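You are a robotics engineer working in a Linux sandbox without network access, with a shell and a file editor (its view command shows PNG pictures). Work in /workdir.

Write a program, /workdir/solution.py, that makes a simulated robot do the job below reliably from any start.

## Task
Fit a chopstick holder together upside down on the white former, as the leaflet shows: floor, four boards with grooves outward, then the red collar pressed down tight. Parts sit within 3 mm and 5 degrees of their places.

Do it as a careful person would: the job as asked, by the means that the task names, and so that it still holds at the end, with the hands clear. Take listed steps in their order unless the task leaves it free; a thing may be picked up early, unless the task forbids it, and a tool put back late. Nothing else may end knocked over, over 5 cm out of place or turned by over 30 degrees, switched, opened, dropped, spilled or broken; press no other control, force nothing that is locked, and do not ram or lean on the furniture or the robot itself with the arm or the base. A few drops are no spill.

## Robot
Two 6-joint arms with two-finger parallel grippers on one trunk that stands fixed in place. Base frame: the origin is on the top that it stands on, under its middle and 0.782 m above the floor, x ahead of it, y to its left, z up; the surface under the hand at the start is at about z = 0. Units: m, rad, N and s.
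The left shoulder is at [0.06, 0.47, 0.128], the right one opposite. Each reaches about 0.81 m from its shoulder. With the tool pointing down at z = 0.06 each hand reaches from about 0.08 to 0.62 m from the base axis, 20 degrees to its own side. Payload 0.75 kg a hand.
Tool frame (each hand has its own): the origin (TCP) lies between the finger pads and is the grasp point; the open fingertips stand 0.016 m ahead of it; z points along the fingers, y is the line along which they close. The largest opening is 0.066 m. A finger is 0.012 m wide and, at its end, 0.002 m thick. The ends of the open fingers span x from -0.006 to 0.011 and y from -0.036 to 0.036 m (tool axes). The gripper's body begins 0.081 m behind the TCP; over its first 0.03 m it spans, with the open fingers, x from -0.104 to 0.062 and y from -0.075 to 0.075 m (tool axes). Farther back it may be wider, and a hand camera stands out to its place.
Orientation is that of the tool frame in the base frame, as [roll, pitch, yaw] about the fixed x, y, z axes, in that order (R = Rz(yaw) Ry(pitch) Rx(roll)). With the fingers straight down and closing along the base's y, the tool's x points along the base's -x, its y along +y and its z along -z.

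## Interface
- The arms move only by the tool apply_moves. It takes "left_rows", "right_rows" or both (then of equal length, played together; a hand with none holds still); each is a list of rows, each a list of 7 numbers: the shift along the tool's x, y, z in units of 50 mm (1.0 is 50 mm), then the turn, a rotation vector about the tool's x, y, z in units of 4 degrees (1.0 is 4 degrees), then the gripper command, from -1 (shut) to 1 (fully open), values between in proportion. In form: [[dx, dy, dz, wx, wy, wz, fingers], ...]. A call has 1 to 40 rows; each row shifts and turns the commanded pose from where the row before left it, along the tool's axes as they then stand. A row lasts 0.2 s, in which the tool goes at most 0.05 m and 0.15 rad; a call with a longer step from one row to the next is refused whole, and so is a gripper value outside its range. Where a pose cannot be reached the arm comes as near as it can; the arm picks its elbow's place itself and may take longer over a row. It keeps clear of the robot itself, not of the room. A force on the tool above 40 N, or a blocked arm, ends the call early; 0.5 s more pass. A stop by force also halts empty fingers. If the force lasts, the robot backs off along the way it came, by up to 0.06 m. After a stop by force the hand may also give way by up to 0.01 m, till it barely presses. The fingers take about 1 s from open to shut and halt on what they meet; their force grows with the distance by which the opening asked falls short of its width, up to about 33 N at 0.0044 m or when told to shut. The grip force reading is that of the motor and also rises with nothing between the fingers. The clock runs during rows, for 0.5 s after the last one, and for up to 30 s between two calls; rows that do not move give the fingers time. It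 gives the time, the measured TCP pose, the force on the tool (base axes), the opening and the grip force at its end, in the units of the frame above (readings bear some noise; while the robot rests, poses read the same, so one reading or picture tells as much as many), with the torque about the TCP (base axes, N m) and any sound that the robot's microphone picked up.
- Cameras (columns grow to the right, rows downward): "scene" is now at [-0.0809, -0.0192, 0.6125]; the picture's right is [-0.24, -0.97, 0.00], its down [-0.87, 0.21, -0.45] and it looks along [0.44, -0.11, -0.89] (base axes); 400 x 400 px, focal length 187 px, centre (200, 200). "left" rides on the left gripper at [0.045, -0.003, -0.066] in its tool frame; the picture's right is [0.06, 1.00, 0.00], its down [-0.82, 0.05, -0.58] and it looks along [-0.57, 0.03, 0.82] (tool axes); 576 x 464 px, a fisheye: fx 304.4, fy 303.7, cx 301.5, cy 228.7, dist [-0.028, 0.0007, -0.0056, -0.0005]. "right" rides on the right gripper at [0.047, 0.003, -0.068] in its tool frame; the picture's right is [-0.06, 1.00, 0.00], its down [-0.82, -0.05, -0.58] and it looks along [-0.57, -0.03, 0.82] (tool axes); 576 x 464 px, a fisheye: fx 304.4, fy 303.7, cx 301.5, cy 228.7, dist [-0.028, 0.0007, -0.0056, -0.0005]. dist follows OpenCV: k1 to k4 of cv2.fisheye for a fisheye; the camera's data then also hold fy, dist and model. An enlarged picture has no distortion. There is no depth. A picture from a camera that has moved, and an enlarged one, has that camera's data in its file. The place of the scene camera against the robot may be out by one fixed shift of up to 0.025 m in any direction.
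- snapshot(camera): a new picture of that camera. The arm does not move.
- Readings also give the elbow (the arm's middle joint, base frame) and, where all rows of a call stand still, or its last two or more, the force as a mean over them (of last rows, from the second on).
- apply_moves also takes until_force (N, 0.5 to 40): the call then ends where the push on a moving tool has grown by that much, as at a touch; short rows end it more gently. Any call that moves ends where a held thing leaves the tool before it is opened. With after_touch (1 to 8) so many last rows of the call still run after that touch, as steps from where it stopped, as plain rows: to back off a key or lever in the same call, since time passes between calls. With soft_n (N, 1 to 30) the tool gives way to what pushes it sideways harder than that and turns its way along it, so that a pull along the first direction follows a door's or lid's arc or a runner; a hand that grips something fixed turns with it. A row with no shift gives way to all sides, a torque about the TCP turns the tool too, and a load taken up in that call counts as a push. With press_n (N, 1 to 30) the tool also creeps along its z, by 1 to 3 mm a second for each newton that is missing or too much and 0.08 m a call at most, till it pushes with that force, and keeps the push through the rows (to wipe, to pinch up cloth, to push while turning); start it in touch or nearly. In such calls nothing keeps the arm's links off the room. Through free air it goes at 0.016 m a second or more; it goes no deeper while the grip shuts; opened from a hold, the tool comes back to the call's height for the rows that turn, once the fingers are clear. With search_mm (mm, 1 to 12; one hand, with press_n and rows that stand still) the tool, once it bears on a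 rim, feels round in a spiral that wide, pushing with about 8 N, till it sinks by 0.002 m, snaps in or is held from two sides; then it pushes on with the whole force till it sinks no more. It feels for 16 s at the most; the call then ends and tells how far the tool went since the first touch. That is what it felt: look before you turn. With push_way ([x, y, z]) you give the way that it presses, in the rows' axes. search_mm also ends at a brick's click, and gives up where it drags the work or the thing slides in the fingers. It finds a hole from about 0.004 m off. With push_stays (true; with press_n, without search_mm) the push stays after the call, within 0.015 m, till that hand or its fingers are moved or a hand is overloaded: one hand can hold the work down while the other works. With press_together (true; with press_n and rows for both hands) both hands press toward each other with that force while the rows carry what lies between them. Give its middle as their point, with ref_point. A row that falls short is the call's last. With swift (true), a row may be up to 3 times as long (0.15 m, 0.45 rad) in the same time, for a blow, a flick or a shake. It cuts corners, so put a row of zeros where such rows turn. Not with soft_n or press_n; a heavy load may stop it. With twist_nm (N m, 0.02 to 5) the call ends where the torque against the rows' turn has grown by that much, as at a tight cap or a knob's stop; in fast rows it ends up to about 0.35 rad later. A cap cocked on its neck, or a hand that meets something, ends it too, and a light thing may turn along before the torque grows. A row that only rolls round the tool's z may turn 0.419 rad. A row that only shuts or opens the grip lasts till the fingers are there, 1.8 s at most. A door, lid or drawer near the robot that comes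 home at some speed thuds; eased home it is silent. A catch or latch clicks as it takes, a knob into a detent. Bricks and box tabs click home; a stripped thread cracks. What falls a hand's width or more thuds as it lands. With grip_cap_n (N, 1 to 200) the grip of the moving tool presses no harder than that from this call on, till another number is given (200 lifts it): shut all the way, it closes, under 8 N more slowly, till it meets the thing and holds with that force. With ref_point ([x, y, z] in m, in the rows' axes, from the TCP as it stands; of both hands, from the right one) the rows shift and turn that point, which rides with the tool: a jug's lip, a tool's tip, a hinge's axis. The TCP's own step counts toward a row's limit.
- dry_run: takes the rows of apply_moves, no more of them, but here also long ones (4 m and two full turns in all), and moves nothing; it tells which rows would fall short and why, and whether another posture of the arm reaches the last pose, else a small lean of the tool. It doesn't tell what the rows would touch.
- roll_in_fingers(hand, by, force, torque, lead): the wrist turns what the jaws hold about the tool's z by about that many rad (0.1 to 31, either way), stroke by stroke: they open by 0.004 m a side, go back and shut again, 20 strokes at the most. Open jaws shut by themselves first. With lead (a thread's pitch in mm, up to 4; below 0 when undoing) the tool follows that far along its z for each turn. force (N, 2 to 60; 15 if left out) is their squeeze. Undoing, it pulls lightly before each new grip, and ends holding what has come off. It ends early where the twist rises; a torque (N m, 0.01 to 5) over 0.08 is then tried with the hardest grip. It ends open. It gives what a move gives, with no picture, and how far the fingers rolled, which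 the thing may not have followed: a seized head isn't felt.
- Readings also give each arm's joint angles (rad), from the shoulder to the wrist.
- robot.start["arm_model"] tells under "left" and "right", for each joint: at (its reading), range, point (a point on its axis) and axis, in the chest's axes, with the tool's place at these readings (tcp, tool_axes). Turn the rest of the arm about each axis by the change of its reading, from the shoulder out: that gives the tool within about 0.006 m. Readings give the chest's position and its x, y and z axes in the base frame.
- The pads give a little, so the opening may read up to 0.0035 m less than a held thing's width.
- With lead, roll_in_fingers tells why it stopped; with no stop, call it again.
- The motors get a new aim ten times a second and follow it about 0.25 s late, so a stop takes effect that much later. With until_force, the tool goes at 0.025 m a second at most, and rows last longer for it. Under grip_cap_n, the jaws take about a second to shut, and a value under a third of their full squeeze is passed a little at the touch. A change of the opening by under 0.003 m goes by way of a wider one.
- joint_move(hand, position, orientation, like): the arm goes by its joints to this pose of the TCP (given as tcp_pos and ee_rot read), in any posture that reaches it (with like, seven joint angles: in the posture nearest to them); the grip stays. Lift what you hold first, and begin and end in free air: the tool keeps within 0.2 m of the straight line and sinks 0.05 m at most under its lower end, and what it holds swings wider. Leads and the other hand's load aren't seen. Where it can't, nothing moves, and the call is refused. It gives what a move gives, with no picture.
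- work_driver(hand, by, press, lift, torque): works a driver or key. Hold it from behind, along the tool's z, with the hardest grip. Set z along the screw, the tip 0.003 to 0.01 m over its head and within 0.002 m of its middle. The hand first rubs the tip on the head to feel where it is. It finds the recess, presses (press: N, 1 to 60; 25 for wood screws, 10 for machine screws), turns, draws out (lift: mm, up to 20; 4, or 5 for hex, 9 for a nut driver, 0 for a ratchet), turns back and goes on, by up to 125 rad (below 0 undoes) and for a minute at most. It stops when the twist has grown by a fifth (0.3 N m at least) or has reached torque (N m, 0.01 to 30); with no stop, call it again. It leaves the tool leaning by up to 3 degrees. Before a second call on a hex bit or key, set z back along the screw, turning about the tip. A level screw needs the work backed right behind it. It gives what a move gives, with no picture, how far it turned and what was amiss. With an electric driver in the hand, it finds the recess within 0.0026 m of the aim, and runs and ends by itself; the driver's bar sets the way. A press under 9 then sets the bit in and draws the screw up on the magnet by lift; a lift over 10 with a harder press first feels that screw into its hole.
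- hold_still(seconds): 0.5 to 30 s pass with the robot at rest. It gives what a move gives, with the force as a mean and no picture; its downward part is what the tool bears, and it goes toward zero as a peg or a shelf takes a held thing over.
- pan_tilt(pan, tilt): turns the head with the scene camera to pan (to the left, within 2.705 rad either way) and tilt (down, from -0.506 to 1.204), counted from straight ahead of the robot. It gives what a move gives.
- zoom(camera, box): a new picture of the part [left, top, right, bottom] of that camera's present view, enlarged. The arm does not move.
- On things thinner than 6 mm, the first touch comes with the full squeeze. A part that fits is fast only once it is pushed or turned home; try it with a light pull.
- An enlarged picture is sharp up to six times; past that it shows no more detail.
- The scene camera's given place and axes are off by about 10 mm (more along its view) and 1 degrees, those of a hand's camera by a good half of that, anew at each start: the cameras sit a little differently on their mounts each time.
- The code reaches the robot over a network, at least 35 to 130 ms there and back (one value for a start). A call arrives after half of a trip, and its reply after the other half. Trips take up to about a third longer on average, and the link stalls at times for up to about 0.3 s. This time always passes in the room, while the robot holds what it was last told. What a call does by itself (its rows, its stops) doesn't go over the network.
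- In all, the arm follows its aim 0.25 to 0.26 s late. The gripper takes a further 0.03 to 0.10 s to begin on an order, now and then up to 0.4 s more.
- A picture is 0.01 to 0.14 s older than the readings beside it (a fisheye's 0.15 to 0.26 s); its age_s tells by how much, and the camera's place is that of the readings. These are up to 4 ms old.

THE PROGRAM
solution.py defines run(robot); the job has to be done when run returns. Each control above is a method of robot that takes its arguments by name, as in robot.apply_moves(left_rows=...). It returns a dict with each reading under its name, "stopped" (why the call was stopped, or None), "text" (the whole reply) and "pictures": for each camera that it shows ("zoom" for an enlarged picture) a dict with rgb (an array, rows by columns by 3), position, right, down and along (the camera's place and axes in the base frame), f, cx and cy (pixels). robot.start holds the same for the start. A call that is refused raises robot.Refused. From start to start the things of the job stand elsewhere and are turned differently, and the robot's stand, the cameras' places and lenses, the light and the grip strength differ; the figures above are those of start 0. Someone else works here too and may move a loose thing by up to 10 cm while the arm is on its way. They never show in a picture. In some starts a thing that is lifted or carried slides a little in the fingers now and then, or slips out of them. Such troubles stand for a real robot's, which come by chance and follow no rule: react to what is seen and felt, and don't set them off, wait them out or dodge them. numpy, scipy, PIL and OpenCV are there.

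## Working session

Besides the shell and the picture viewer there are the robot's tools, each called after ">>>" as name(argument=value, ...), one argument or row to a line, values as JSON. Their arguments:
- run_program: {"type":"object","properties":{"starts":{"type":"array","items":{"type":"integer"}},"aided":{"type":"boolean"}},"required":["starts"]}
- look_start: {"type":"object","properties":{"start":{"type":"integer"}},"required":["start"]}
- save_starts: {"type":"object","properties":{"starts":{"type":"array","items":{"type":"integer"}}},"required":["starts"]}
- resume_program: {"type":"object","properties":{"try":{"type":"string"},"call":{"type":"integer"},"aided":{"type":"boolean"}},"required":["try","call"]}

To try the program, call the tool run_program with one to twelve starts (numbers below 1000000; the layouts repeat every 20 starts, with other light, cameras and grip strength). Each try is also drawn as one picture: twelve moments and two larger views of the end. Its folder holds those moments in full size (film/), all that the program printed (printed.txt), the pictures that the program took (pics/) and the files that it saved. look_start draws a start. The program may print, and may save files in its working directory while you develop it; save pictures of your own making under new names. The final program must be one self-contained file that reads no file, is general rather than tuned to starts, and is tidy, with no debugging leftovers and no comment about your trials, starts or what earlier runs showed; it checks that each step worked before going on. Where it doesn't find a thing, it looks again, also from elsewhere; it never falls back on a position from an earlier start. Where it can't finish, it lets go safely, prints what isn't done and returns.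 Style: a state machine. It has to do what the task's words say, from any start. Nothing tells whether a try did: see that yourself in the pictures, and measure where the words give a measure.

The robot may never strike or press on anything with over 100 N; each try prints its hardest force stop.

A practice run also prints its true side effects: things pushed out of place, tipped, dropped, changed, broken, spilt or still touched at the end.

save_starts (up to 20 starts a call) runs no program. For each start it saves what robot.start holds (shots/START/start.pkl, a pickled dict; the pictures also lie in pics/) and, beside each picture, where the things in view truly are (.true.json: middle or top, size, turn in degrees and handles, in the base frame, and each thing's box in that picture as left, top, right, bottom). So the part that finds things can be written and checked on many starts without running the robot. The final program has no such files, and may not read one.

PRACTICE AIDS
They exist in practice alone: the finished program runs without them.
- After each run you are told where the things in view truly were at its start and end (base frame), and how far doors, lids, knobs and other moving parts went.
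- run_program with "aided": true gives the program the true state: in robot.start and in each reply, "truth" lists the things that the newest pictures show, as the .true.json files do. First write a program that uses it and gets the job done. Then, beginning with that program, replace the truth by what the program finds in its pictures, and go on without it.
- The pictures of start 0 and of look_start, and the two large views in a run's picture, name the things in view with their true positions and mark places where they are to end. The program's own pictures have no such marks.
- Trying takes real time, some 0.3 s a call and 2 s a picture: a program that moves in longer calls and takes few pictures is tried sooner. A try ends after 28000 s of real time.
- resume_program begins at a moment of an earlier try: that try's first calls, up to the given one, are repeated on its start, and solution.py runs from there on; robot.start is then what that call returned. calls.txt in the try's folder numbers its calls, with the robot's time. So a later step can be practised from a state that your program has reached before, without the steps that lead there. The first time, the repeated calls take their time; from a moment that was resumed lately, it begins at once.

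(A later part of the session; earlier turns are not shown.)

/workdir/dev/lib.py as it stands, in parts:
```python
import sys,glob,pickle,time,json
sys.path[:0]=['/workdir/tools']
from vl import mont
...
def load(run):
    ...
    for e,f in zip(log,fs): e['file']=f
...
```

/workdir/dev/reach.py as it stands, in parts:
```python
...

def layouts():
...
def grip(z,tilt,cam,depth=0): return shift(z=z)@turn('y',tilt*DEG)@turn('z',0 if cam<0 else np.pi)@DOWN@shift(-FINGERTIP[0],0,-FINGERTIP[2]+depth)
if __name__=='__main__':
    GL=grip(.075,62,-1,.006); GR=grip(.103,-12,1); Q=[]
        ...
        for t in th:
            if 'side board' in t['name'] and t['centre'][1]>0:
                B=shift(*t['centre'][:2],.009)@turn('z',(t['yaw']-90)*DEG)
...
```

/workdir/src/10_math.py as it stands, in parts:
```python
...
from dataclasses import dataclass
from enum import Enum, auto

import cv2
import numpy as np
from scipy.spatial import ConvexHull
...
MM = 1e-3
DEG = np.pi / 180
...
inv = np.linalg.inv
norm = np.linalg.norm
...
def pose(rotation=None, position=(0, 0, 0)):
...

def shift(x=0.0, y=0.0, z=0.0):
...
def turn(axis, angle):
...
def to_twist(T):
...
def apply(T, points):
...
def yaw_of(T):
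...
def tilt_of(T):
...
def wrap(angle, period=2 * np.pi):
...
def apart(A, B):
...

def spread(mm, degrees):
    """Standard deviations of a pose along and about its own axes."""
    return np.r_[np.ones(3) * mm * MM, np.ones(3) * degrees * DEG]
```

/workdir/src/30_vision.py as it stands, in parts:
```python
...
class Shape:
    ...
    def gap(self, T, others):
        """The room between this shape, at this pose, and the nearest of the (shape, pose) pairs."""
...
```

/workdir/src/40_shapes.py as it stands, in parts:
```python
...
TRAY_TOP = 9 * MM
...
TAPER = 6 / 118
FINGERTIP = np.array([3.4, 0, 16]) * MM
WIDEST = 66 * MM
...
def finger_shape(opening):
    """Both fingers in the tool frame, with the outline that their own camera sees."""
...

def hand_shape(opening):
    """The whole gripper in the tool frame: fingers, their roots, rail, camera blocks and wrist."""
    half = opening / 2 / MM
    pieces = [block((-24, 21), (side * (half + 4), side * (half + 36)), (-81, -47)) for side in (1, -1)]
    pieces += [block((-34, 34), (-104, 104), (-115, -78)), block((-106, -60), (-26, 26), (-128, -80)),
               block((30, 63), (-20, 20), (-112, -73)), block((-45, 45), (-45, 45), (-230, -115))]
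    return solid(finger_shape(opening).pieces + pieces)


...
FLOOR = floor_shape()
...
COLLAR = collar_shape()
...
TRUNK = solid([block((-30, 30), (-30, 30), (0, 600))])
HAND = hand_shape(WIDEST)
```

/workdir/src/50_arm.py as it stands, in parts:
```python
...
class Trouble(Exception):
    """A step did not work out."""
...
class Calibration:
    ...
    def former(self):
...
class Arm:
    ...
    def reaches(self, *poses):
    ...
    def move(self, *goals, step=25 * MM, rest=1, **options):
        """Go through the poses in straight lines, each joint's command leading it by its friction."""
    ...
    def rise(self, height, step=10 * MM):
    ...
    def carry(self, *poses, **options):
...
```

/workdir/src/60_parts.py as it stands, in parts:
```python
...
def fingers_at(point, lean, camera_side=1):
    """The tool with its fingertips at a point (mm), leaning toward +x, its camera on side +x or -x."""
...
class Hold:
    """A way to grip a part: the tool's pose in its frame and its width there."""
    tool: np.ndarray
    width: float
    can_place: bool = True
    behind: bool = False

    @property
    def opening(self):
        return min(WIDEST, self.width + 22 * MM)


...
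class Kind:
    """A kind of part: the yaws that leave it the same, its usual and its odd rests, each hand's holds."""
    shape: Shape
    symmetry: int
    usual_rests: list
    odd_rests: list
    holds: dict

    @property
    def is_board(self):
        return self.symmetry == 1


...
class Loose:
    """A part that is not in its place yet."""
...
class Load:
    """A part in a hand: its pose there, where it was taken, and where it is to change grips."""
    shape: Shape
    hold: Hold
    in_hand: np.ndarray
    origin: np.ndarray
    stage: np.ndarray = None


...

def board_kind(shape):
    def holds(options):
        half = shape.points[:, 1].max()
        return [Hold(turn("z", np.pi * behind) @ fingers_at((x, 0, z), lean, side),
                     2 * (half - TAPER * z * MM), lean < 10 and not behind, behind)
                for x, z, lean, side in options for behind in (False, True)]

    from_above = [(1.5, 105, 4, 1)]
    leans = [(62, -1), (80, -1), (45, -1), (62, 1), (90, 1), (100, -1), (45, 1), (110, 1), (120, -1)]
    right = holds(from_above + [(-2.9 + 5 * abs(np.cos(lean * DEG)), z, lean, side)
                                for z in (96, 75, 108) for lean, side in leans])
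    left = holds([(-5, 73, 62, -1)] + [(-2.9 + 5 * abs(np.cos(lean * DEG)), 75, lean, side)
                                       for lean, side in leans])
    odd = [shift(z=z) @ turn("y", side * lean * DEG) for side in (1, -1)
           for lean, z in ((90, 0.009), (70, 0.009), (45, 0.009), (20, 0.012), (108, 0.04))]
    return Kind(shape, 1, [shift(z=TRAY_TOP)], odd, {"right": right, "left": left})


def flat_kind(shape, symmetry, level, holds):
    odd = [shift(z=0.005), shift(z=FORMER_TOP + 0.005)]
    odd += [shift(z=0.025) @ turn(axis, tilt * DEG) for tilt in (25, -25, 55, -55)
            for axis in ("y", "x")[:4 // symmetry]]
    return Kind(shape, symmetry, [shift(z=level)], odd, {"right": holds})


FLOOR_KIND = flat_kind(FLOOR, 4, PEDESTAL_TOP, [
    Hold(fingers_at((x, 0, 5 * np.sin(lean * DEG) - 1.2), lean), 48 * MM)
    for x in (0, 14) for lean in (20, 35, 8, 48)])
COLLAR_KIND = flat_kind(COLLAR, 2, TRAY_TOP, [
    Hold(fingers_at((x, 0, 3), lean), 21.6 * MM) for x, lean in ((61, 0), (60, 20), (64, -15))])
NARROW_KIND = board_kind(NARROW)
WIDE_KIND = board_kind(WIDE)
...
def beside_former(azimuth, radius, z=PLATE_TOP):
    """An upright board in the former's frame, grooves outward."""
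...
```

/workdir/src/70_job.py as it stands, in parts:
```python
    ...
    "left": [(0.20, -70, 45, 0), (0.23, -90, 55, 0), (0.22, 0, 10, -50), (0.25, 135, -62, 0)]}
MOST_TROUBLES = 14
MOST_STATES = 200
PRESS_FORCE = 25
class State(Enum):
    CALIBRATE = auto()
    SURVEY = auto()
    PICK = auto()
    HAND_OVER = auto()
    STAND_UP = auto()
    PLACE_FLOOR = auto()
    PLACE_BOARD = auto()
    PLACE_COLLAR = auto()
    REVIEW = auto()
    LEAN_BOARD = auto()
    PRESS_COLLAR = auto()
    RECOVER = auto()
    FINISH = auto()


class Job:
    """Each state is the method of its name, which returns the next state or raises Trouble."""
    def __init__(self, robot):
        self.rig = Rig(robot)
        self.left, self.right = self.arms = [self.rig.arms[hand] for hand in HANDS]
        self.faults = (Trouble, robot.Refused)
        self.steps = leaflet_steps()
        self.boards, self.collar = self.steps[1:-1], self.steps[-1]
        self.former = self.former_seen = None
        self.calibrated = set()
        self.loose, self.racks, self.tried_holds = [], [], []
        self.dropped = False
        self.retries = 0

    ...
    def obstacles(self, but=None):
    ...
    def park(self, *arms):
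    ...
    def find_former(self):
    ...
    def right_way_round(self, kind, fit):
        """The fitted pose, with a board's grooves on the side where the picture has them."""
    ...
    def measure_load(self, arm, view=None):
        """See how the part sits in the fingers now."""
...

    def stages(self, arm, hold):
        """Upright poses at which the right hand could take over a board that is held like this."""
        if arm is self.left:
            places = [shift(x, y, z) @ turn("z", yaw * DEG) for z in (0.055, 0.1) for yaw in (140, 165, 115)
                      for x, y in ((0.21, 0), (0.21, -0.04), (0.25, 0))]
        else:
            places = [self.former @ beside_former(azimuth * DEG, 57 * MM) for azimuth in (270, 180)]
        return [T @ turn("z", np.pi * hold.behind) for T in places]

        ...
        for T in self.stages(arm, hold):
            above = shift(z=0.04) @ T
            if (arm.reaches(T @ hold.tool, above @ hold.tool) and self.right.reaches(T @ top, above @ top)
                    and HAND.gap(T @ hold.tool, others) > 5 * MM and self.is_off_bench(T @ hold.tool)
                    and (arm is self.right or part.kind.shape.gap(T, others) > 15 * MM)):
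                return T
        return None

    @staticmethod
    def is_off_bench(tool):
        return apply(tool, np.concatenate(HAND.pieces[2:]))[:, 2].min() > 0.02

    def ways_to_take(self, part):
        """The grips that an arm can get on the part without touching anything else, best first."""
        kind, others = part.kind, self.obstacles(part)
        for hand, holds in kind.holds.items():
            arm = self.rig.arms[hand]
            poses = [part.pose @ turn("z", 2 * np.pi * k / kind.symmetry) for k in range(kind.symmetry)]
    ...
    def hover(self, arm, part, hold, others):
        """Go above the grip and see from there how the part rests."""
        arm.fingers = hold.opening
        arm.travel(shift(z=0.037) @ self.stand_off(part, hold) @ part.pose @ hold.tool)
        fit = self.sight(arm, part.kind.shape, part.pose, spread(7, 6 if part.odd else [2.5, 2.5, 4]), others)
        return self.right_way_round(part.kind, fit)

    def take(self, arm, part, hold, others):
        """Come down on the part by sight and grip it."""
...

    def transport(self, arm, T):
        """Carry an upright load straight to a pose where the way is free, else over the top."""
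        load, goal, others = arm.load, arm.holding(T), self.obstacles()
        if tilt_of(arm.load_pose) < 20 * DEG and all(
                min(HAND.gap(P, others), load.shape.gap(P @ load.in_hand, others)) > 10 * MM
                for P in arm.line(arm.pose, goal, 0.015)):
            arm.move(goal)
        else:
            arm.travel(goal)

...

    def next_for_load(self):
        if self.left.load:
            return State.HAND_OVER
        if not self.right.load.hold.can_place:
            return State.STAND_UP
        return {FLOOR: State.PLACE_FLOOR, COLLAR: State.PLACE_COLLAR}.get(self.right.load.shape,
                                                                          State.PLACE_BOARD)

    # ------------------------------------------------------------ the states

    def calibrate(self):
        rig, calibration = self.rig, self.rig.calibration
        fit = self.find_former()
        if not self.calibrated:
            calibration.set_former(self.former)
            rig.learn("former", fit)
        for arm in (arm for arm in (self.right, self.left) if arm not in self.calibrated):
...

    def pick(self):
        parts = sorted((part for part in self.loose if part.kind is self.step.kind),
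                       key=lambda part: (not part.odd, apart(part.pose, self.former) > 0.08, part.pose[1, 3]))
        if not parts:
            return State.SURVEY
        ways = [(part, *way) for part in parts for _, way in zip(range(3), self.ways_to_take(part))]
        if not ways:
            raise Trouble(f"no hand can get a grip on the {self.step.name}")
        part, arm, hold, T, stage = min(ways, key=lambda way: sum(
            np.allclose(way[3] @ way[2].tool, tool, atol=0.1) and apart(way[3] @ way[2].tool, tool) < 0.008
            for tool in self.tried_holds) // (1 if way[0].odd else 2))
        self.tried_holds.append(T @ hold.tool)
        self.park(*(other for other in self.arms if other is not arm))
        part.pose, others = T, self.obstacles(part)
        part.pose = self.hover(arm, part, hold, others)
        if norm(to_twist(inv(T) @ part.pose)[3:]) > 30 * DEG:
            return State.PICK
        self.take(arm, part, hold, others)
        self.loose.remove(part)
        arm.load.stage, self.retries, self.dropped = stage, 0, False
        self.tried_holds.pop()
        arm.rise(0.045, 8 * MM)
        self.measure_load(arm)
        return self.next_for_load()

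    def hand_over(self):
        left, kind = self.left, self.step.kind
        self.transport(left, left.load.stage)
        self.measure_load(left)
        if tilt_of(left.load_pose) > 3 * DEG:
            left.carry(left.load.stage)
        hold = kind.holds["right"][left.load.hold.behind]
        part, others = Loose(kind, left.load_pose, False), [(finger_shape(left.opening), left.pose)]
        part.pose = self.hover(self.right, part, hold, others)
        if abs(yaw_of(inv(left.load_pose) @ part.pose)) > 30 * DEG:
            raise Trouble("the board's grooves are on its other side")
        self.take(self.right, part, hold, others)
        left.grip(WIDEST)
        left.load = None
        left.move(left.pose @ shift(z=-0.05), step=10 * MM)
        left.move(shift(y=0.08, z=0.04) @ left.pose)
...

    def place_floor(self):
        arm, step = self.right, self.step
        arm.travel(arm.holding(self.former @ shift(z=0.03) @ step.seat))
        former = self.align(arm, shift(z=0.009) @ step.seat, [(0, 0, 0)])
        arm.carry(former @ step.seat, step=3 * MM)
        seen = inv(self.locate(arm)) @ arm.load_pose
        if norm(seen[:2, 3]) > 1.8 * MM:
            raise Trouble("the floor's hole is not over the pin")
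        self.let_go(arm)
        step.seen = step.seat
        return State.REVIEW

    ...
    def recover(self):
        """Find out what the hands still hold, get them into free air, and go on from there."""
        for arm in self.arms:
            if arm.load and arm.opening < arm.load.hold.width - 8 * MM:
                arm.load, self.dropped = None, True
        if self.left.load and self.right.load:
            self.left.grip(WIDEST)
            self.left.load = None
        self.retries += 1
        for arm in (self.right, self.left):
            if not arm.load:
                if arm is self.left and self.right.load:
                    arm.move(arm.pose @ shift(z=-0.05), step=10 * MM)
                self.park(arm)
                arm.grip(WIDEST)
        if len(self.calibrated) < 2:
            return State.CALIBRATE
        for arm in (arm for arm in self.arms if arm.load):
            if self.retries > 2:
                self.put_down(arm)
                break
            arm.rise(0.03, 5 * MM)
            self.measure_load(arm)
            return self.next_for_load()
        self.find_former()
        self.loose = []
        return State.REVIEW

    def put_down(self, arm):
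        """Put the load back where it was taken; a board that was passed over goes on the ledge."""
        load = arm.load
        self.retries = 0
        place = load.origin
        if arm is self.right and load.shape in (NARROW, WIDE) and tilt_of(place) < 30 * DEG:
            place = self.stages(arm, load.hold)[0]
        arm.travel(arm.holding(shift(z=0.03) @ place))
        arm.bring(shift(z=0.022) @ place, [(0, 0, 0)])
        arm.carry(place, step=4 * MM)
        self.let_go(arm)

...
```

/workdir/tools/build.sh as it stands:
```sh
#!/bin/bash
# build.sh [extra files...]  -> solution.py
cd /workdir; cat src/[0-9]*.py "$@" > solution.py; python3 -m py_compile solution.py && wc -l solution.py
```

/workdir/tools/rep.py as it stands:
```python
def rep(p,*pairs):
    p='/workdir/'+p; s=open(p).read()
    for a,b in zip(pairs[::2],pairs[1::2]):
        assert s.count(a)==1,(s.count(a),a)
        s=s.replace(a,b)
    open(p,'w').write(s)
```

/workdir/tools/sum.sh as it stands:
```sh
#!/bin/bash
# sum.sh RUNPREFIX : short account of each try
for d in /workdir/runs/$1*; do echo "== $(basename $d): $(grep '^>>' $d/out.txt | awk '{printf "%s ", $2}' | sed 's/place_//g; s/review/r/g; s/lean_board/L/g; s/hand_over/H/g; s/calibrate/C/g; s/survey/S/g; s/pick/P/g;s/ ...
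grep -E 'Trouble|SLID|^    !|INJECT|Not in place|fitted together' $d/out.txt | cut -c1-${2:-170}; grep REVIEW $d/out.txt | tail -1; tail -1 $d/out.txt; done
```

View /tmp/m.png

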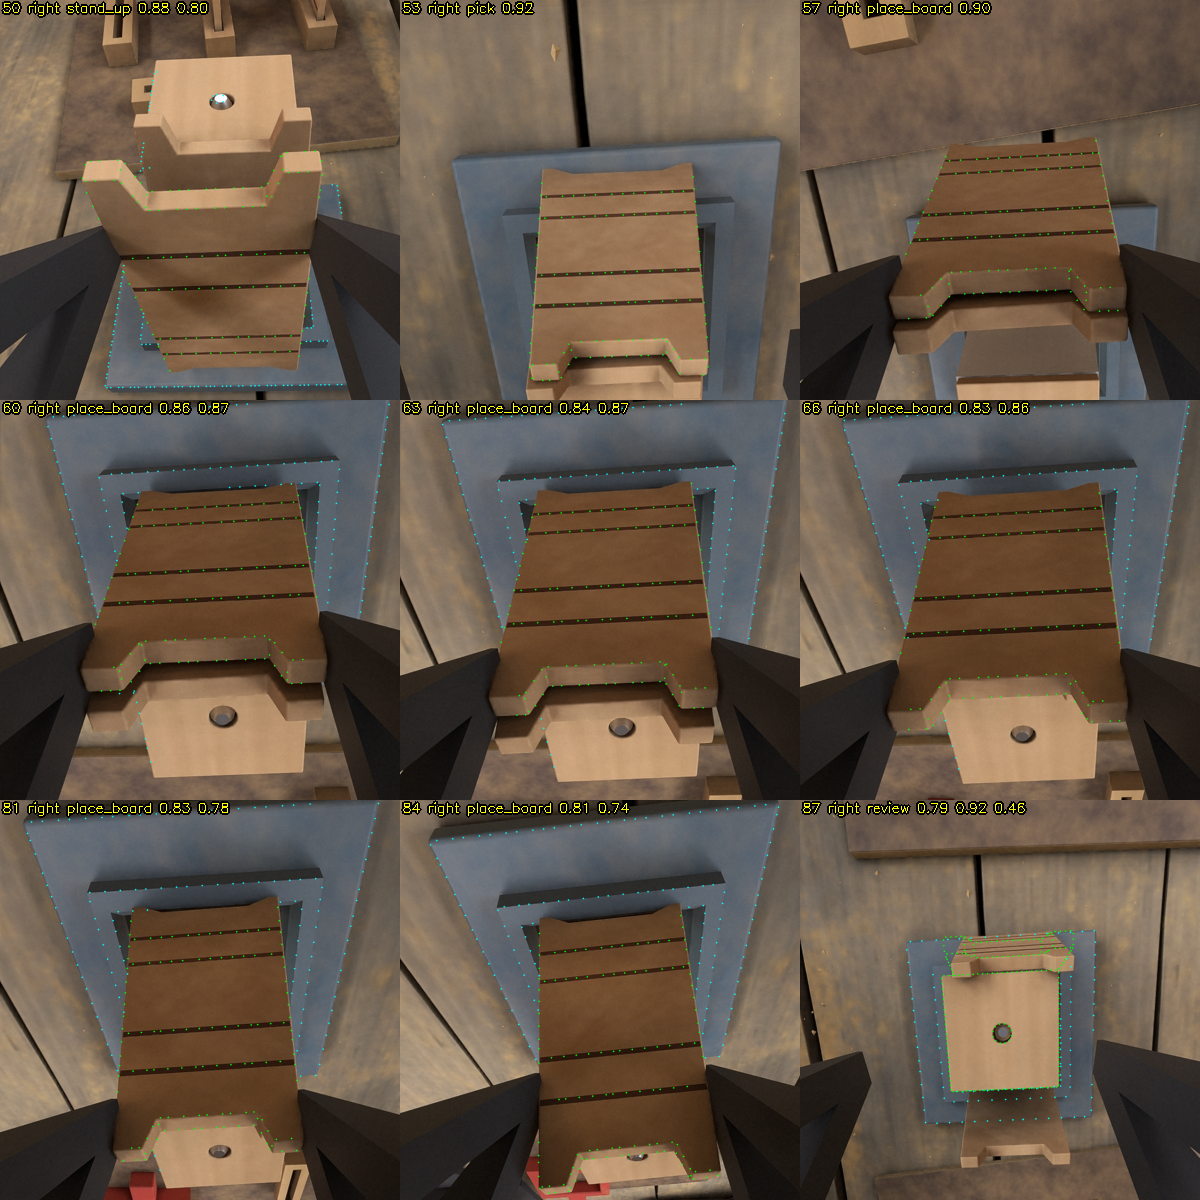

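```bash
cd /workdir; cat > /tmp/e.py <<'E'
import sys,re; sys.path.insert(0,'/workdir/tools')
from rep import rep
def between(p,a,b,new):
    p='/workdir/'+p; s=open(p).read(); i=s.index(a); j=s.index(b,i); open(p,'w').write(s[:i]+new+s[j:])
open('/workdir/tools/rep.py','a').write('''def between(p,a,b,new):
    p='/workdir/'+p; s=open(p).read(); assert s.count(a)==1,a; i=s.index(a); j=s.index(b,i); open(p,'w').write(s[:i]+new+s[j:])
''')
rep('src/60_parts.py',
'''    """A way to grip a part: the tool's pose in its frame and its width there."""
''','''    """A way for a hand to grip a part: the tool's pose in the part's frame and its width there."""
    hand: str
''',
'''its usual and its odd rests, each hand's holds."""''','''its usual and odd rests, its holds (best first)."""''',
'    holds: dict\n','    holds: list\n',
'''    """A part in a hand: its pose there, where it was taken, and where it is to change grips."""''','''    """A part in a hand: its pose there, and where it was taken."""''',
'    stage: np.ndarray = None\n','',
'odd, {"right": holds})','odd, holds)',
'Hold(fingers_at((x, 0, 5 *','Hold("right", fingers_at((x, 0, 5 *',
'Hold(fingers_at((x, 0, 3)','Hold("right", fingers_at((x, 0, 3)',
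)
between('src/60_parts.py','def board_kind(shape):','def flat_kind','''def board_kind(shape):
    def holds(hand, x, z, lean, side):
        width = 2 * (shape.points[:, 1].max() - TAPER * z * MM)
        return [Hold(hand, turn("z", np.pi * behind) @ fingers_at((x, 0, z), lean, side), width,
                     lean < 10 and not behind, behind) for behind in (False, True)]

    def from_a_face(hand, z):
        leans = [(62, -1), (80, -1), (45, -1), (62, 1), (90, 1), (100, -1), (45, 1), (110, 1), (120, -1)]
        return [hold for lean, side in leans
                for hold in holds(hand, 5 * abs(np.cos(lean * DEG)) - 2.9, z, lean, side)]

    top, top_from_behind = holds("right", 1.5, 105, 4, 1)
    odd = [shift(z=z) @ turn("y", side * lean * DEG) for side in (1, -1)
           for lean, z in ((90, 0.009), (70, 0.009), (45, 0.009), (20, 0.012), (108, 0.04))]
    return Kind(shape, 1, [shift(z=TRAY_TOP)], odd,
                [top, *holds("left", -5, 73, 62, -1), *from_a_face("left", 75),
                 top_from_behind, *from_a_face("right", 96), *from_a_face("right", 108)])


''')
J='src/70_job.py'
between(J,'    def stages(self, arm, hold):','    @staticmethod\n    def stand_off','''    def has_room(self, hold, tools, others, gap):
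        """Whether the hand reaches these poses and keeps clear of the bench and the others there."""
        return (self.rig.arms[hold.hand].reaches(*tools)
                and apply(tools[0], np.concatenate(HAND.pieces[2:]))[:, 2].min() > 0.02
                and all(hand_shape(hold.opening).gap(tool, others) > gap for tool in tools))

    def exchange(self, kind, held, others):
        """Where and how the other hand could take over a board that is held like this, or None."""
        for hold in kind.holds:
            if hold.hand == held.hand or HAND.gap(held.tool, [(HAND, hold.tool)]) < 3 * MM:
                continue
            if not (hold.can_place or hold.hand == "left" and self.exchange(kind, hold, others)):
                continue
            for stage in HAND_OVER_STAGES:
                T = stage @ turn("z", np.pi * (hold if hold.hand == "left" else held).behind)
                if kind.shape.gap(T, others) > 15 * MM and all(
                        self.has_room(h, [T @ h.tool, shift(z=0.04) @ T @ h.tool],
                                      others + [(TRUNK, np.eye(4))], 5 * MM) for h in (hold, held)):
                    return T, hold
        return None

    def ways_to_take(self, part):
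        """The grips that an arm can get on the part without touching anything else, best first."""
        kind, others = part.kind, self.obstacles(part)
        poses = [part.pose @ turn("z", 2 * np.pi * k / kind.symmetry) for k in range(kind.symmetry)]
        poses.sort(key=lambda T: abs(wrap(yaw_of(T) + 110 * DEG)))
        lowest = apply(part.pose, np.concatenate(kind.shape.pieces))[:, 2].min()
        for hold, T in ((hold, T) for hold in kind.holds for T in poses):
            tool = T @ hold.tool
            if (tool[2, 2] < -0.35 and abs(tool[2, 1]) < 0.6 and apply(tool, FINGERTIP)[2] > lowest - 1 * MM
                    and self.has_room(hold, [shift(z=z) @ tool for z in (0, 0.015, 0.03, 0.05)], others, -0.5 * MM)
                    and (hold.can_place or self.exchange(kind, hold, others))):
                yield hold, T

''')
between(J,'    def next_for_load(self):','    # ------------------------------------------------------------ the states','''    def next_for_load(self, arm):
        if not arm.load.hold.can_place:
            return State.HAND_OVER
        return {FLOOR: State.PLACE_FLOOR, COLLAR: State.PLACE_COLLAR}.get(arm.load.shape, State.PLACE_BOARD)

''')
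between(J,'    def pick(self):','    def place_floor(self):','''    def pick(self):
        parts = sorted((part for part in self.loose if part.kind is self.step.kind),
                       key=lambda part: (not part.odd, apart(part.pose, self.former) > 0.08, part.pose[1, 3]))
        if not parts:
            return State.SURVEY
        ways = [(part, *way) for part in parts for way in islice(self.ways_to_take(part), 1 + len(self.failed))]
        if not ways:
            raise Trouble(f"no hand can get a grip on the {self.step.name}")

        def failures(way):
            part, hold, T = way
            return sum(alike(T @ hold.tool, tool) for tool in self.failed) // (1 if part.odd else 2)

        part, hold, T = min(ways, key=failures)
        arm, others = self.rig.arms[hold.hand], self.obstacles(part)
        self.failed.append(T @ hold.tool)
        self.park(*(other for other in self.arms if other is not arm))
        part.pose = T
        if not self.hover(arm, part, hold, others):
            return State.PICK
        self.take(arm, part, hold, others)
        self.loose.remove(part)
        self.failed, self.retries, self.dropped = [], 0, False
        arm.rise(0.045, 8 * MM)
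        self.measure_load(arm)
        return self.next_for_load(arm)

    def hand_over(self):
        """Pass a board that cannot be placed as it is held to the other hand."""
        giver, taker = self.arms if self.left.load else self.arms[::-1]
        kind = self.step.kind
        plan = self.exchange(kind, giver.load.hold, self.obstacles())
        if not plan:
            raise Trouble("there is no room to pass the board on")
        stage, hold = plan
        self.transport(giver, stage)
        self.measure_load(giver)
        if tilt_of(giver.load_pose) > 3 * DEG:
            giver.carry(stage)
        part = Loose(kind, giver.load_pose, taker is self.left)
        others = [(finger_shape(giver.opening), giver.pose)]
        if not self.hover(taker, part, hold, others):
            raise Trouble("the board's grooves are on its other side")
        self.take(taker, part, hold, others)
        self.withdraw(giver)
        self.measure_load(taker)
        return self.next_for_load(taker)

''')
rep(J,'''        """Go above the grip and see from there how the part rests."""
''','''        """Go above the grip and look at the part from there; false if it is the other way round."""
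''','''        return self.right_way_round(part.kind, fit)
''','''        part.pose = self.right_way_round(part.kind, fit)
        return alike(part.pose, fit.pose)
''','''    def transport(self, arm, T):
''','''    def withdraw(self, arm):
        """Open the hand and take it away from a board that the other one holds."""
        arm.load = None
        arm.grip(WIDEST)
        arm.move(arm.pose @ shift(z=-0.05), step=10 * MM)
        arm.move(shift(y=0.08 if arm is self.left else -0.08, z=0.04) @ arm.pose)
        self.park(arm)

    def transport(self, arm, T):
''','''        self.loose, self.racks, self.tried_holds = [], [], []''','''        self.loose, self.racks, self.failed = [], [], []''',
'    STAND_UP = auto()\n','',
'''        if self.left.load and self.right.load:
            self.left.grip(WIDEST)
            self.left.load = None
        self.retries += 1
        for arm in (self.right, self.left):
            if not arm.load:
                if arm is self.left and self.right.load:
                    arm.move(arm.pose @ shift(z=-0.05), step=10 * MM)
                self.park(arm)
                arm.grip(WIDEST)
''','''        self.retries += 1
        for arm, other in (self.arms, self.arms[::-1]):
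            if other.load and apart(arm.pose, other.pose) < 0.12:
                self.withdraw(arm)
        for arm in sorted(self.arms, key=lambda arm: -arm.pose[2, 3]):
            if not arm.load:
                self.park(arm)
                arm.grip(WIDEST)
''','''            return self.next_for_load()
        self.find_former()''','''            return self.next_for_load(arm)
        self.find_former()''',
'''            place = self.stages(arm, load.hold)[0]''','''            place = self.former @ beside_former(-np.pi / 2, 57 * MM)''',
'''MOST_TROUBLES = 14
''','''HAND_OVER_STAGES = [shift(x, y, z) @ turn("z", yaw * DEG) for z in (0.055, 0.1, 0.15)
                    for yaw in (140, 165, 115, 90) for x, y in ((0.21, 0), (0.21, -0.04), (0.25, 0))]
MOST_TROUBLES = 14
''')
rep('src/10_math.py','from enum import Enum, auto\n','from enum import Enum, auto\nfrom functools import cache\nfrom itertools import islice\n',
'''def spread(mm''','''def alike(A, B):
    return apart(A, B) < 8 * MM and norm(to_twist(inv(A) @ B)[3:]) < 8 * DEG


def spread(mm''')
rep('src/40_shapes.py','def hand_shape(opening):','@cache\ndef hand_shape(opening):')
E
python3 /tmp/e.py && bash tools/build.sh dev/hooks.py && cat > dev/plan.py <<'E'
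"""offline Job with true layouts"""
from reach import *
class Fake:
    Refused=KeyError
    def __init__(s): s.start=d
def job_for(L):
    j=Job(Fake()); j.calibrated=set(j.arms)
    for t in L:
        c=t['centre']; yaw=t['turn']*DEG if 'turn' in t else next(v for k,v in t.items() if 'yaw' in k or 'turn' in k)*DEG
        if t['name']=='gluing former': j.former=shift(c[0],c[1])@turn('z',yaw+np.pi/2)
        if 'side board' in t['name']:
            T=shift(c[0],c[1],.009)@turn('z',yaw-np.pi/2); j.loose.append(Loose(NARROW_KIND if 'narrow' in t['name'] else WIDE_KIND,T,False)); j.racks.append(T)
        if t['name']=='floor piece': j.loose.append(Loose(FLOOR_KIND,shift(c[0],c[1],.025)@turn('z',yaw),False))
        if 'collar' in t['name']: j.loose.append(Loose(COLLAR_KIND,shift(c[0],c[1],.009)@turn('z',yaw),False))
    return j
if __name__=='__main__':
  for s,L in enumerate(layouts()):
    j=job_for(L); out=[]; t0=time.time()
    for step in j.steps:
        parts=sorted([p for p in j.loose if p.kind is step.kind],key=lambda p:p.pose[1,3])
        ways=[(p,*w) for p in parts for w in islice(j.ways_to_take(p),1)]
        if not ways: out.append('NONE(%d)'%len(parts)); step.seen=step.seat; continue
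        p,h,T=ways[0]; j.loose.remove(p); o=f'{h.hand[0]}{step.kind.holds.index(h)}'
        if not h.can_place:
            S,h2=j.exchange(step.kind,h,j.obstacles()); o+='@%d'%next(i for i,P in enumerate(HAND_OVER_STAGES) if alike(P@turn('z',np.pi*h.behind),S))
        out.append(o); step.seen=step.seat
    print(s,j.former[:2,3],out,'%.1fs'%(time.time()-t0))
  for kind in (NARROW_KIND,WIDE_KIND):
    j=job_for(layouts()[2]); t0=time.time(); print([(i,h.hand[0],(lambda e:e and kind.holds.index(e[1]))(j.exchange(kind,h,j.obstacles()))) for i,h in enumerate(kind.holds)],time.time()-t0)
E
cd dev && python3 plan.py
```

```text
1658 solution.py
0 [ 0.33 -0.15] ['r0', 'r0', 'l1@0', 'l1@0', 'l1@0', 'r0'] 0.4s
1 [ 0.33 -0.15] ['r0', 'r0', 'l1@0', 'l1@0', 'l1@0', 'r0'] 0.4s
2 [ 0.33 -0.15] ['r0', 'r0', 'l1@0', 'l1@0', 'l1@0', 'r0'] 0.4sTraceback (most recent call last):
  File "/workdir/dev/plan.py", line 18, in <module>
    j=job_for(L); out=[]; t0=time.time()
  File "/workdir/dev/plan.py", line 9, in job_for
    c=t['centre']; yaw=t['turn']*DEG if 'turn' in t else next(v for k,v in t.items() if 'yaw' in k or 'turn' in k)*DEG
                                                         ~~~~^^^^^^^^^^^^^^^^^^^^^^^^^^^^^^^^^^^^^^^^^^^^^^^^^^^^^
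StopIteration
```

```bash
cd /workdir/dev && sed -i "s/if 'yaw' in k or 'turn' in k)\*DEG/if 'yaw' in k or 'turn' in k)*DEG if any('yaw' in k or 'turn' in k for k in t) else 0/" plan.py && python3 plan.py | cut -c1-1100
```

```text
0 [ 0.33 -0.15] ['r0', 'r0', 'l1@0', 'l1@0', 'l1@0', 'r0'] 0.4s
1 [ 0.33 -0.15] ['r0', 'r0', 'l1@0', 'l1@0', 'l1@0', 'r0'] 0.4s
2 [ 0.33 -0.15] ['r0', 'r0', 'l1@0', 'l1@0', 'l1@0', 'r0'] 0.4sTraceback (most recent call last):
  File "/workdir/dev/plan.py", line 21, in <module>
    ways=[(p,*w) for p in parts for w in islice(j.ways_to_take(p),1)]
                                         ~~~~~~^^^^^^^^^^^^^^^^^^^^^
  File "/workdir/src/70_job.py", line 237, in ways_to_take
    and self.has_room(hold, [shift(z=z) @ tool for z in (0, 0.015, 0.03, 0.05)], others, -0.5 * MM)
        ~~~~~~~~~~~~~^^^^^^^^^^^^^^^^^^^^^^^^^^^^^^^^^^^^^^^^^^^^^^^^^^^^^^^^^^^^^^^^^^^^^^^^^^^^^^
  File "/workdir/src/70_job.py", line 211, in has_room
    and all(hand_shape(hold.opening).gap(tool, others) > gap for tool in tools))
        ~~~^^^^^^^^^^^^^^^^^^^^^^^^^^^^^^^^^^^^^^^^^^^^^^^^^^^^^^^^^^^^^^^^^^^^
  File "/workdir/src/70_job.py", line 211, in <genexpr>
    and all(hand_shape(hold.opening).gap(tool, others) > gap for tool in tools))
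            ~~~~~~~~~~~~~~~~~~~~~~~~~~~~^^^^^^^^^^^^^^
  File "/workdir/src/30_vision.py", line 45, in gap
    return min(min(self.distance(apply(inv(T) @ P, other.points)),
                   other.distance(apply(inv(P) @ T, self.points))) for other, P in others)
  File "/workdir/src/30_vision.py", line 45, in <genexpr>
    return min(min(self.distance(apply(inv(T) @ P, other.points)),
                                       ~~~~~~~^~~
ValueError: matmul: Input operand 1 does not have enough dimensions (has 0, gufunc core with signature (n?,k),(k,m?)->(n?,m?) requires 1)
```

```bash
cd /workdir/dev && sed -i "s/    j=job_for(L); out=\[\]; t0=time.time()/    j=job_for(L); out=[]; t0=time.time()\n    if j.former is None: print(s,'no former'); continue/" plan.py && python3 plan.py | cut -c1-1100; python3 - <<'E'
import pickle
print([pickle.load(open(f'/workdir/shots/{s}/start.pkl','rb'))['head pan, tilt'] for s in range(20)])
E
```

```text
0 [ 0.33 -0.15] ['r0', 'r0', 'l1@0', 'l1@0', 'l1@0', 'r0'] 0.4s
1 [ 0.33 -0.15] ['r0', 'r0', 'l1@0', 'l1@0', 'l1@0', 'r0'] 0.4s
2 [ 0.33 -0.15] ['r0', 'r0', 'l1@0', 'l1@0', 'l1@0', 'r0'] 0.4s
3 no former
4 [ 0.33 -0.15] ['r0', 'r0', 'l1@0', 'l1@0', 'l1@0', 'r0'] 0.4s
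5 no former
6 no former
7 no former
8 [ 0.28 -0.1 ] ['r0', 'r0', 'l1@0', 'l3@0', 'l1@0', 'r0'] 0.4s
9 [ 0.33 -0.05] ['r0', 'r0', 'l1@0', 'l3@0', 'l1@0', 'r0'] 0.4s
10 [ 0.33 -0.15] ['r0', 'r0', 'l1@0', 'l1@0', 'l1@0', 'r0'] 0.4s
11 [ 0.33 -0.15] ['r0', 'r0', 'l1@0', 'l1@0', 'l1@0', 'r0'] 0.4s
12 [ 0.28 -0.1 ] ['r0', 'r0', 'l1@0', 'l3@0', 'l1@0', 'r0'] 0.4s
13 [ 0.33 -0.15] ['r0', 'r0', 'l1@0', 'l3@0', 'l1@0', 'r0'] 0.4s
14 [ 0.28 -0.1 ] ['r0', 'r0', 'l1@0', 'l3@0', 'l1@0', 'r0'] 0.4s
15 [ 0.33 -0.1 ] ['r0', 'r0', 'l1@0', 'l1@0', 'l1@0', 'r0'] 0.4s
16 [ 0.33 -0.15] ['r0', 'r0', 'l1@0', 'l1@0', 'l1@0', 'r0'] 0.4s
17 [ 0.33 -0.15] ['r0', 'r0', 'l1@0', 'l1@0', 'l1@0', 'r0'] 0.4s
18 [ 0.28 -0.1 ] ['r0', 'r0', 'l1@0', 'l3@0', 'l1@0', 'r0'] 0.4s
19 [ 0.33 -0.2 ] ['r0', 'r0', 'l1@0', 'l3@0', 'l1@0', 'r0'] 0.4s
[(0, 'r', 1), (1, 'l', 0), (2, 'l', 0), (3, 'l', 0), (4, 'l', 0), (5, 'l', 0), (6, 'l', 0), (7, 'l', None), (8, 'l', None), (9, 'l', None), (10, 'l', None), (11, 'l', 0), (12, 'l', 0), (13, 'l', None), (14, 'l', None), (15, 'l', None), (16, 'l', None), (17, 'l', None), (18, 'l', None), (19, 'l', None), (20, 'l', None), (21, 'r', 1), (22, 'r', 2), (23, 'r', 1), (24, 'r', 2), (25, 'r', 1), (26, 'r', 2), (27, 'r', 1), (28, 'r', 2), (29, 'r', 1), (30, 'r', 2), (31, 'r', 1), (32, 'r', 2), (33, 'r', 1), (34, 'r', 2), (35, 'r', 1), (36, 'r', 2), (37, 'r', 1), (38, 'r', None), (39, 'r', None), (40, 'r', 2), (41, 'r', 1), (42, 'r', 2), (43, 'r', 1), (44, 'r', 2), (45, 'r', 1), (46, 'r', 2), (47, 'r', 1), (48, 'r', 2), (49, 'r', 1), (50, 'r', 2), (51, 'r', 1), (52, 'r', 2), (53, 'r', 1), (54, 'r', 2), (55, 'r', 1), (56, 'r', None), (57, 'r', None)] 20.64377784729004
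[(0, 'r', 1), (1, 'l', 0), (2, 'l', 0), (3, 'l', 0), (4, 'l', 0), (5, 'l', 0), (6, 'l', 0), (7, 'l', None), (8, 'l', None), (9, 'l', None), (10, 'l', None), (11, 'l', 0), (12, 'l', 0), (13, 'l', None), (14, 'l', None), (15, 'l', None), (16, 'l', None), (17, 'l', None), (18, 'l', None), (19, 'l', None), (20, 'l', None), (21, 'r', 1), (22, 'r', 2), (23, 'r', 1), (24, 'r', 2), (25, 'r', 1), (26, 'r', 2), (27, 'r', 1), (28, 'r', 2), (29, 'r', 1), (30, 'r', 2), (31, 'r', 1), (32, 'r', 2), (33, 'r', 1), (34, 'r', 2), (35, 'r', 1), (36, 'r', 2), (37, 'r', 1), (38, 'r', None), (39, 'r', None), (40, 'r', 2), (41, 'r', 1), (42, 'r', 2), (43, 'r', 1), (44, 'r', 2), (45, 'r', 1), (46, 'r', 2), (47, 'r', 1), (48, 'r', 2), (49, 'r', 1), (50, 'r', 2), (51, 'r', 1), (52, 'r', 2), (53, 'r', 1), (54, 'r', 2), (55, 'r', 1), (56, 'r', None), (57, 'r', None)] 21.380427837371826
[[-0.239, 1.1], [-0.337, 0.986], [-0.356, 1.011], [-0.14, 1.103], [-0.304, 0.911], [-0.29, 0.962], [-0.096, 1.124], [-0.133, 1.094], [-0.202, 1.072], [-0.099, 0.853], [-0.162, 1.04], [-0.283, 0.969], [-0.281, 0.897], [-0.295, 0.925], [-0.225, 0.934], [-0.211, 1.007], [-0.353, 0.988], [-0.258, 0.923], [-0.325, 0.972], [-0.353, 0.754]]
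```

```bash
cd /workdir && cat > /tmp/e.py <<'E'
import sys,re; sys.path.insert(0,'/workdir/tools')
from rep import *
J='src/70_job.py'
rep(J,'''        parts = sorted((part for part in self.loose if part.kind is self.step.kind),
                       key=lambda part: (not part.odd, apart(part.pose, self.former) > 0.08, part.pose[1, 3]))
''','''        parts = [part for part in self.loose if part.kind is self.step.kind]
''','''        def failures(way):
            part, hold, T = way
            return sum(alike(T @ hold.tool, tool) for tool in self.failed) // (1 if part.odd else 2)

        part, hold, T = min(ways, key=failures)
''','''        def rank(way):
            part, hold, T = way
            failures = sum(alike(T @ hold.tool, tool) for tool in self.failed) // (1 if part.odd else 2)
            return failures, not part.odd, part.kind.holds.index(hold), T[0, 3]

        part, hold, T = min(ways, key=rank)
''')
E
python3 /tmp/e.py && bash tools/build.sh dev/hooks.py
```

```text
1658 solution.py
```

>>> run_program(
  starts=[2,7],
  aided=true,
)

```text
start 2: the program ran to its end; ended at 616 s after 382 calls; force stops 0; side effects: none; picture: runs/016_start2/film.png
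truly, at the start (base frame, m): narrow side board middle [0.23, 0.092, 0.068], turned -84.0 degrees; narrow side board middle [0.385, -0.34, 0.068], turned -92.0 degrees; wide side board middle [0.389, 0.108, 0.068], turned -84.0 degrees; wide side board middle [0.31, 0.1, 0.068], turned -84.0 degrees; floor piece middle [0.265, 0.0, 0.028], turned -84.0 degrees; clamping collar middle [0.238, -0.398, 0.018], turned 82.0 degrees; gluing former middle [0.325, -0.15, 0.06], turned -90.0 degrees; rough wooden holder middle [0.285, 0.27, 0.032], turned -160.0 degrees; rough wooden holder middle [0.37, 0.29, 0.032], turned -162.0 degrees; parts board middle [0.31, 0.055, 0.014], turned -84.0 degrees; rough wooden holder middle [0.455, 0.315, 0.032], turned -157.0 degrees; holder leaflet middle [0.601, -0.072, 0.133], turned -83.0 degrees; parts board middle [0.3, -0.372, 0.014], turned -92.0 degrees; rough wooden holder middle [0.58, 0.25, 0.059], turned -62.0 degrees; rough wooden holder middle [0.35, 0.44, 0.032], turned -110.0 degrees; rough wooden holder middle [0.525, -0.381, 0.059], turned -82.0 degrees
truly, at the end (base frame, m): narrow side board middle [0.325, -0.121, 0.073], turned -180.0 degrees; narrow side board middle [0.325, -0.179, 0.073], turned 0.0 degrees; wide side board middle [0.354, -0.15, 0.073], turned 90.0 degrees; wide side board middle [0.296, -0.15, 0.073], turned -90.0 degrees; floor piece middle [0.325, -0.15, 0.116], turned -90.0 degrees; clamping collar middle [0.325, -0.15, 0.068], turned 90.0 degrees; rough wooden holder middle [0.35, 0.44, 0.032], turned -110.0 degrees; rough wooden holder middle [0.285, 0.27, 0.032], turned -160.0 degrees; grinder switch middle [0.448, -0.596, 0.068], slid to -0.0 (shut 0.0, open 0.012); rough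 wooden holder middle [0.37, 0.29, 0.032], turned -162.0 degrees; speed dial middle [0.339, -0.618, 0.025], turned to 90.0 degrees (shut 0.0, open 180.0); angle grinder middle [0.414, -0.587, 0.034], turned -4.0 degrees; hand brush middle [0.32, 0.63, 0.039], turned -82.0 degrees; parts board middle [0.3, -0.372, 0.014], turned -92.0 degrees; rough wooden holder middle [0.455, 0.315, 0.032], turned -157.0 degrees; mounted sanding disc middle [0.535, -0.522, 0.05], turned -4.0 degrees
truly, parts that move: grinder switch slides from 0 (shut) to 12 (open) mm: -0 at the start, -0 to -0 on the way, -0 at the end; sanding pad turns from 0 (shut) to 360 (open) degrees: -0 at the start, -0 to -0 on the way, -0 at the end; speed dial turns from 0 (shut) to 180 (open) degrees: 90 at the start, 90 to 90 on the way, 90 at the end

start 7: the program ran to its end; ended at 922 s after 608 calls; force stops 0; side effects: none; picture: runs/016_start7/film.png
truly, at the start (base frame, m): narrow side board middle [0.239, 0.216, 0.068], turned -95.0 degrees; narrow side board middle [0.381, -0.238, 0.068], turned -79.0 degrees; wide side board middle [0.399, 0.201, 0.068], turned -95.0 degrees; wide side board middle [0.319, 0.209, 0.068], turned -95.0 degrees; floor piece middle [0.256, 0.119, 0.028], turned -95.0 degrees; clamping collar middle [0.234, -0.321, 0.018], turned -141.0 degrees; grinder switch middle [0.448, -0.496, 0.068], slid to -0.0 (shut 0.0, open 0.012); angle grinder middle [0.414, -0.487, 0.034], turned -4.0 degrees; speed dial middle [0.339, -0.518, 0.025], turned to 90.0 degrees (shut 0.0, open 180.0); sanding pad middle [0.535, -0.432, 0.049], turned to -0.0 degrees (shut 0.0, open 360.0); mounted sanding disc middle [0.535, -0.422, 0.05], turned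 -4.0 degrees; rough wooden holder middle [0.525, -0.281, 0.059], turned -82.0 degrees; parts board middle [0.305, -0.289, 0.014], turned -79.0 degrees; worn sanding disc middle [0.557, -0.612, -0.021], turned -90.0 degrees; rough wooden holder middle [0.285, 0.37, 0.032], turned -160.0 degrees; rough wooden holder middle [0.37, 0.39, 0.032], turned -162.0 degrees
truly, at the end (base frame, m): narrow side board middle [0.325, -0.021, 0.073], turned -180.0 degrees; narrow side board middle [0.325, -0.079, 0.073], turned 0.0 degrees; wide side board middle [0.354, -0.05, 0.073], turned 90.0 degrees; wide side board middle [0.296, -0.05, 0.073], turned -90.0 degrees; floor piece middle [0.325, -0.05, 0.116], turned -90.0 degrees; clamping collar middle [0.325, -0.05, 0.067], turned -90.0 degrees; rough wooden holder middle [0.285, 0.37, 0.032], turned -160.0 degrees; speed dial middle [0.339, -0.518, 0.025], turned to 90.0 degrees (shut 0.0, open 180.0); grinder switch middle [0.448, -0.496, 0.068], slid to -0.0 (shut 0.0, open 0.012); rough wooden holder middle [0.37, 0.39, 0.032], turned -162.0 degrees; angle grinder middle [0.414, -0.487, 0.034], turned -4.0 degrees; rough wooden holder middle [0.35, 0.54, 0.032], turned -110.0 degrees; rough wooden holder middle [0.455, 0.415, 0.032], turned -157.0 degrees; sanding pad middle [0.535, -0.432, 0.049], turned to -0.0 degrees (shut 0.0, open 360.0); mounted sanding disc middle [0.535, -0.422, 0.05], turned -4.0 degrees; parts board middle [0.307, -0.289, 0.014], turned -78.0 degrees
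truly, parts that move: grinder switch slides from 0 (shut) to 12 (open) mm: -0 at the start, -0 to -0 on the way, -0 at the end; speed dial turns from 0 (shut) to 180 (open) degrees: 90 at the start, 90 to 90 on the way, 90 at the end; sanding pad turns from 0 (shut) to 360 (open) degrees: -0 at the start, -0 to -0 on the way, -0 at the end
```

```bash
cd /workdir && bash tools/sum.sh 016
```

```text
== 016_start2: C S P floor r P board r L r P H board r P H board r L r P H board r L r L r L r P collar r press r finish 
   SLID NARROW pic 46 [-0.01  0.03  4.24] [ 0.14 -0.09  0.07] tips now [-5.76  0.04 76.86]
The holder is fitted together.
   REVIEW [0.1 -0.3 -0.0|-0.0 -0.0 -0.0] [-0.1 0.6 -0.7|-0.1 0.0 -0.0] [0.2 -0.7 -0.5|0.1 0.2 -0.1] [-0.4 -0.3 0.6|0.0 -0.4 -0.0] [0.5 0.3 0.3|-0.0 0.4 -0.0] [-0.6 0.2 -1.2|0.2 -1.7 -0.0]
cpu 43 s, 103 pictures
== 016_start7: C S P floor r P board r L r P H board r L r P H board r L r P H board REC board r L r L r L r P collar REC collar REC collar REC r L r P S P collar r press r finish 
   SLID FLOOR pic 30 [-0.08  0.11  3.28] [ 0.58 -1.88 -0.95] tips now [ 2.73 -0.09  1.47]
   SLID NARROW pic 52 [-0.7   1.39 -2.33] [-0.31 -0.24 -0.05] tips now [  1.86   0.07 103.91]
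   SLID WIDE pic 63 [-0.01  0.12  4.79] [ 0.25 -0.13 -0.02] tips now [-5.15  0.19 77.06]
   SLID WIDE pic 68 [ 0.07 -0.05  6.82] [-0.    0.43 -0.08] tips now [  2.31  -0.1  111.12]
   SLID WIDE pic 77 [-0.61 -0.24  2.85] [-1.34  0.05 -0.09] tips now [-5.61 -0.06 73.47]
   SLID WIDE pic 83 [0.03 0.   6.85] [-0.    0.53 -0.05] tips now [  1.84  -0.05 113.21]
   SLID WIDE pic 88 [ 0.29 -0.02 -9.54] [ 0.2  -1.84 -0.32] tips now [  2.2   -0.07 101.87]
   SLID WIDE pic 89 [ 0.14  0.01 -6.08] [-0.2  -1.52 -0.19] tips now [ 2.34 -0.05 95.79]
   SLID WIDE pic 90 [-0.28  0.   -8.82] [-0.5  -1.64 -0.01] tips now [ 2.06 -0.05 86.97]
Trouble in PLACE_BOARD: the board would not stand
   SLID WIDE pic 91 [-0.04  0.1   4.61] [ 1.44 -0.34  0.16] tips now [ 2.02  0.04 91.58]
   SLID COLLAR pic 108 [ 0.97 -0.28 -0.67] [ 2.08 11.2  -0.36] tips now [62.65 -0.36  2.3 ]
Trouble in PLACE_COLLAR: the collar caught on a board
   SLID COLLAR pic 113 [ 0.39  0.07 -0.22] [-0.68  4.46 -0.09] tips now [63.09 -0.23  1.99]
Trouble in PLACE_COLLAR: the collar caught on a board
Trouble in PLACE_COLLAR: the former is not where it was
   SLID COLLAR pic 130 [-0.42 -0.69  0.23] [-0.12 -4.58  0.25] tips now [60.66 -0.83  4.98]
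The holder is fitted together.
   REVIEW [0.2 -1.6 -0.3|-0.1 -0.0 -0.2] [0.0 -0.8 -0.3|0.2 0.1 -0.0] [0.2 0.9 -0.1|-0.1 0.2 0.0] [0.6 -0.2 0.5|0.0 0.5 0.0] [-0.4 0.3 0.2|-0.0 -0.4 -0.0] [-0.4 -0.8 -1.7|0.8 -1.3 -0.0]
cpu 56 s, 138 pictures
```

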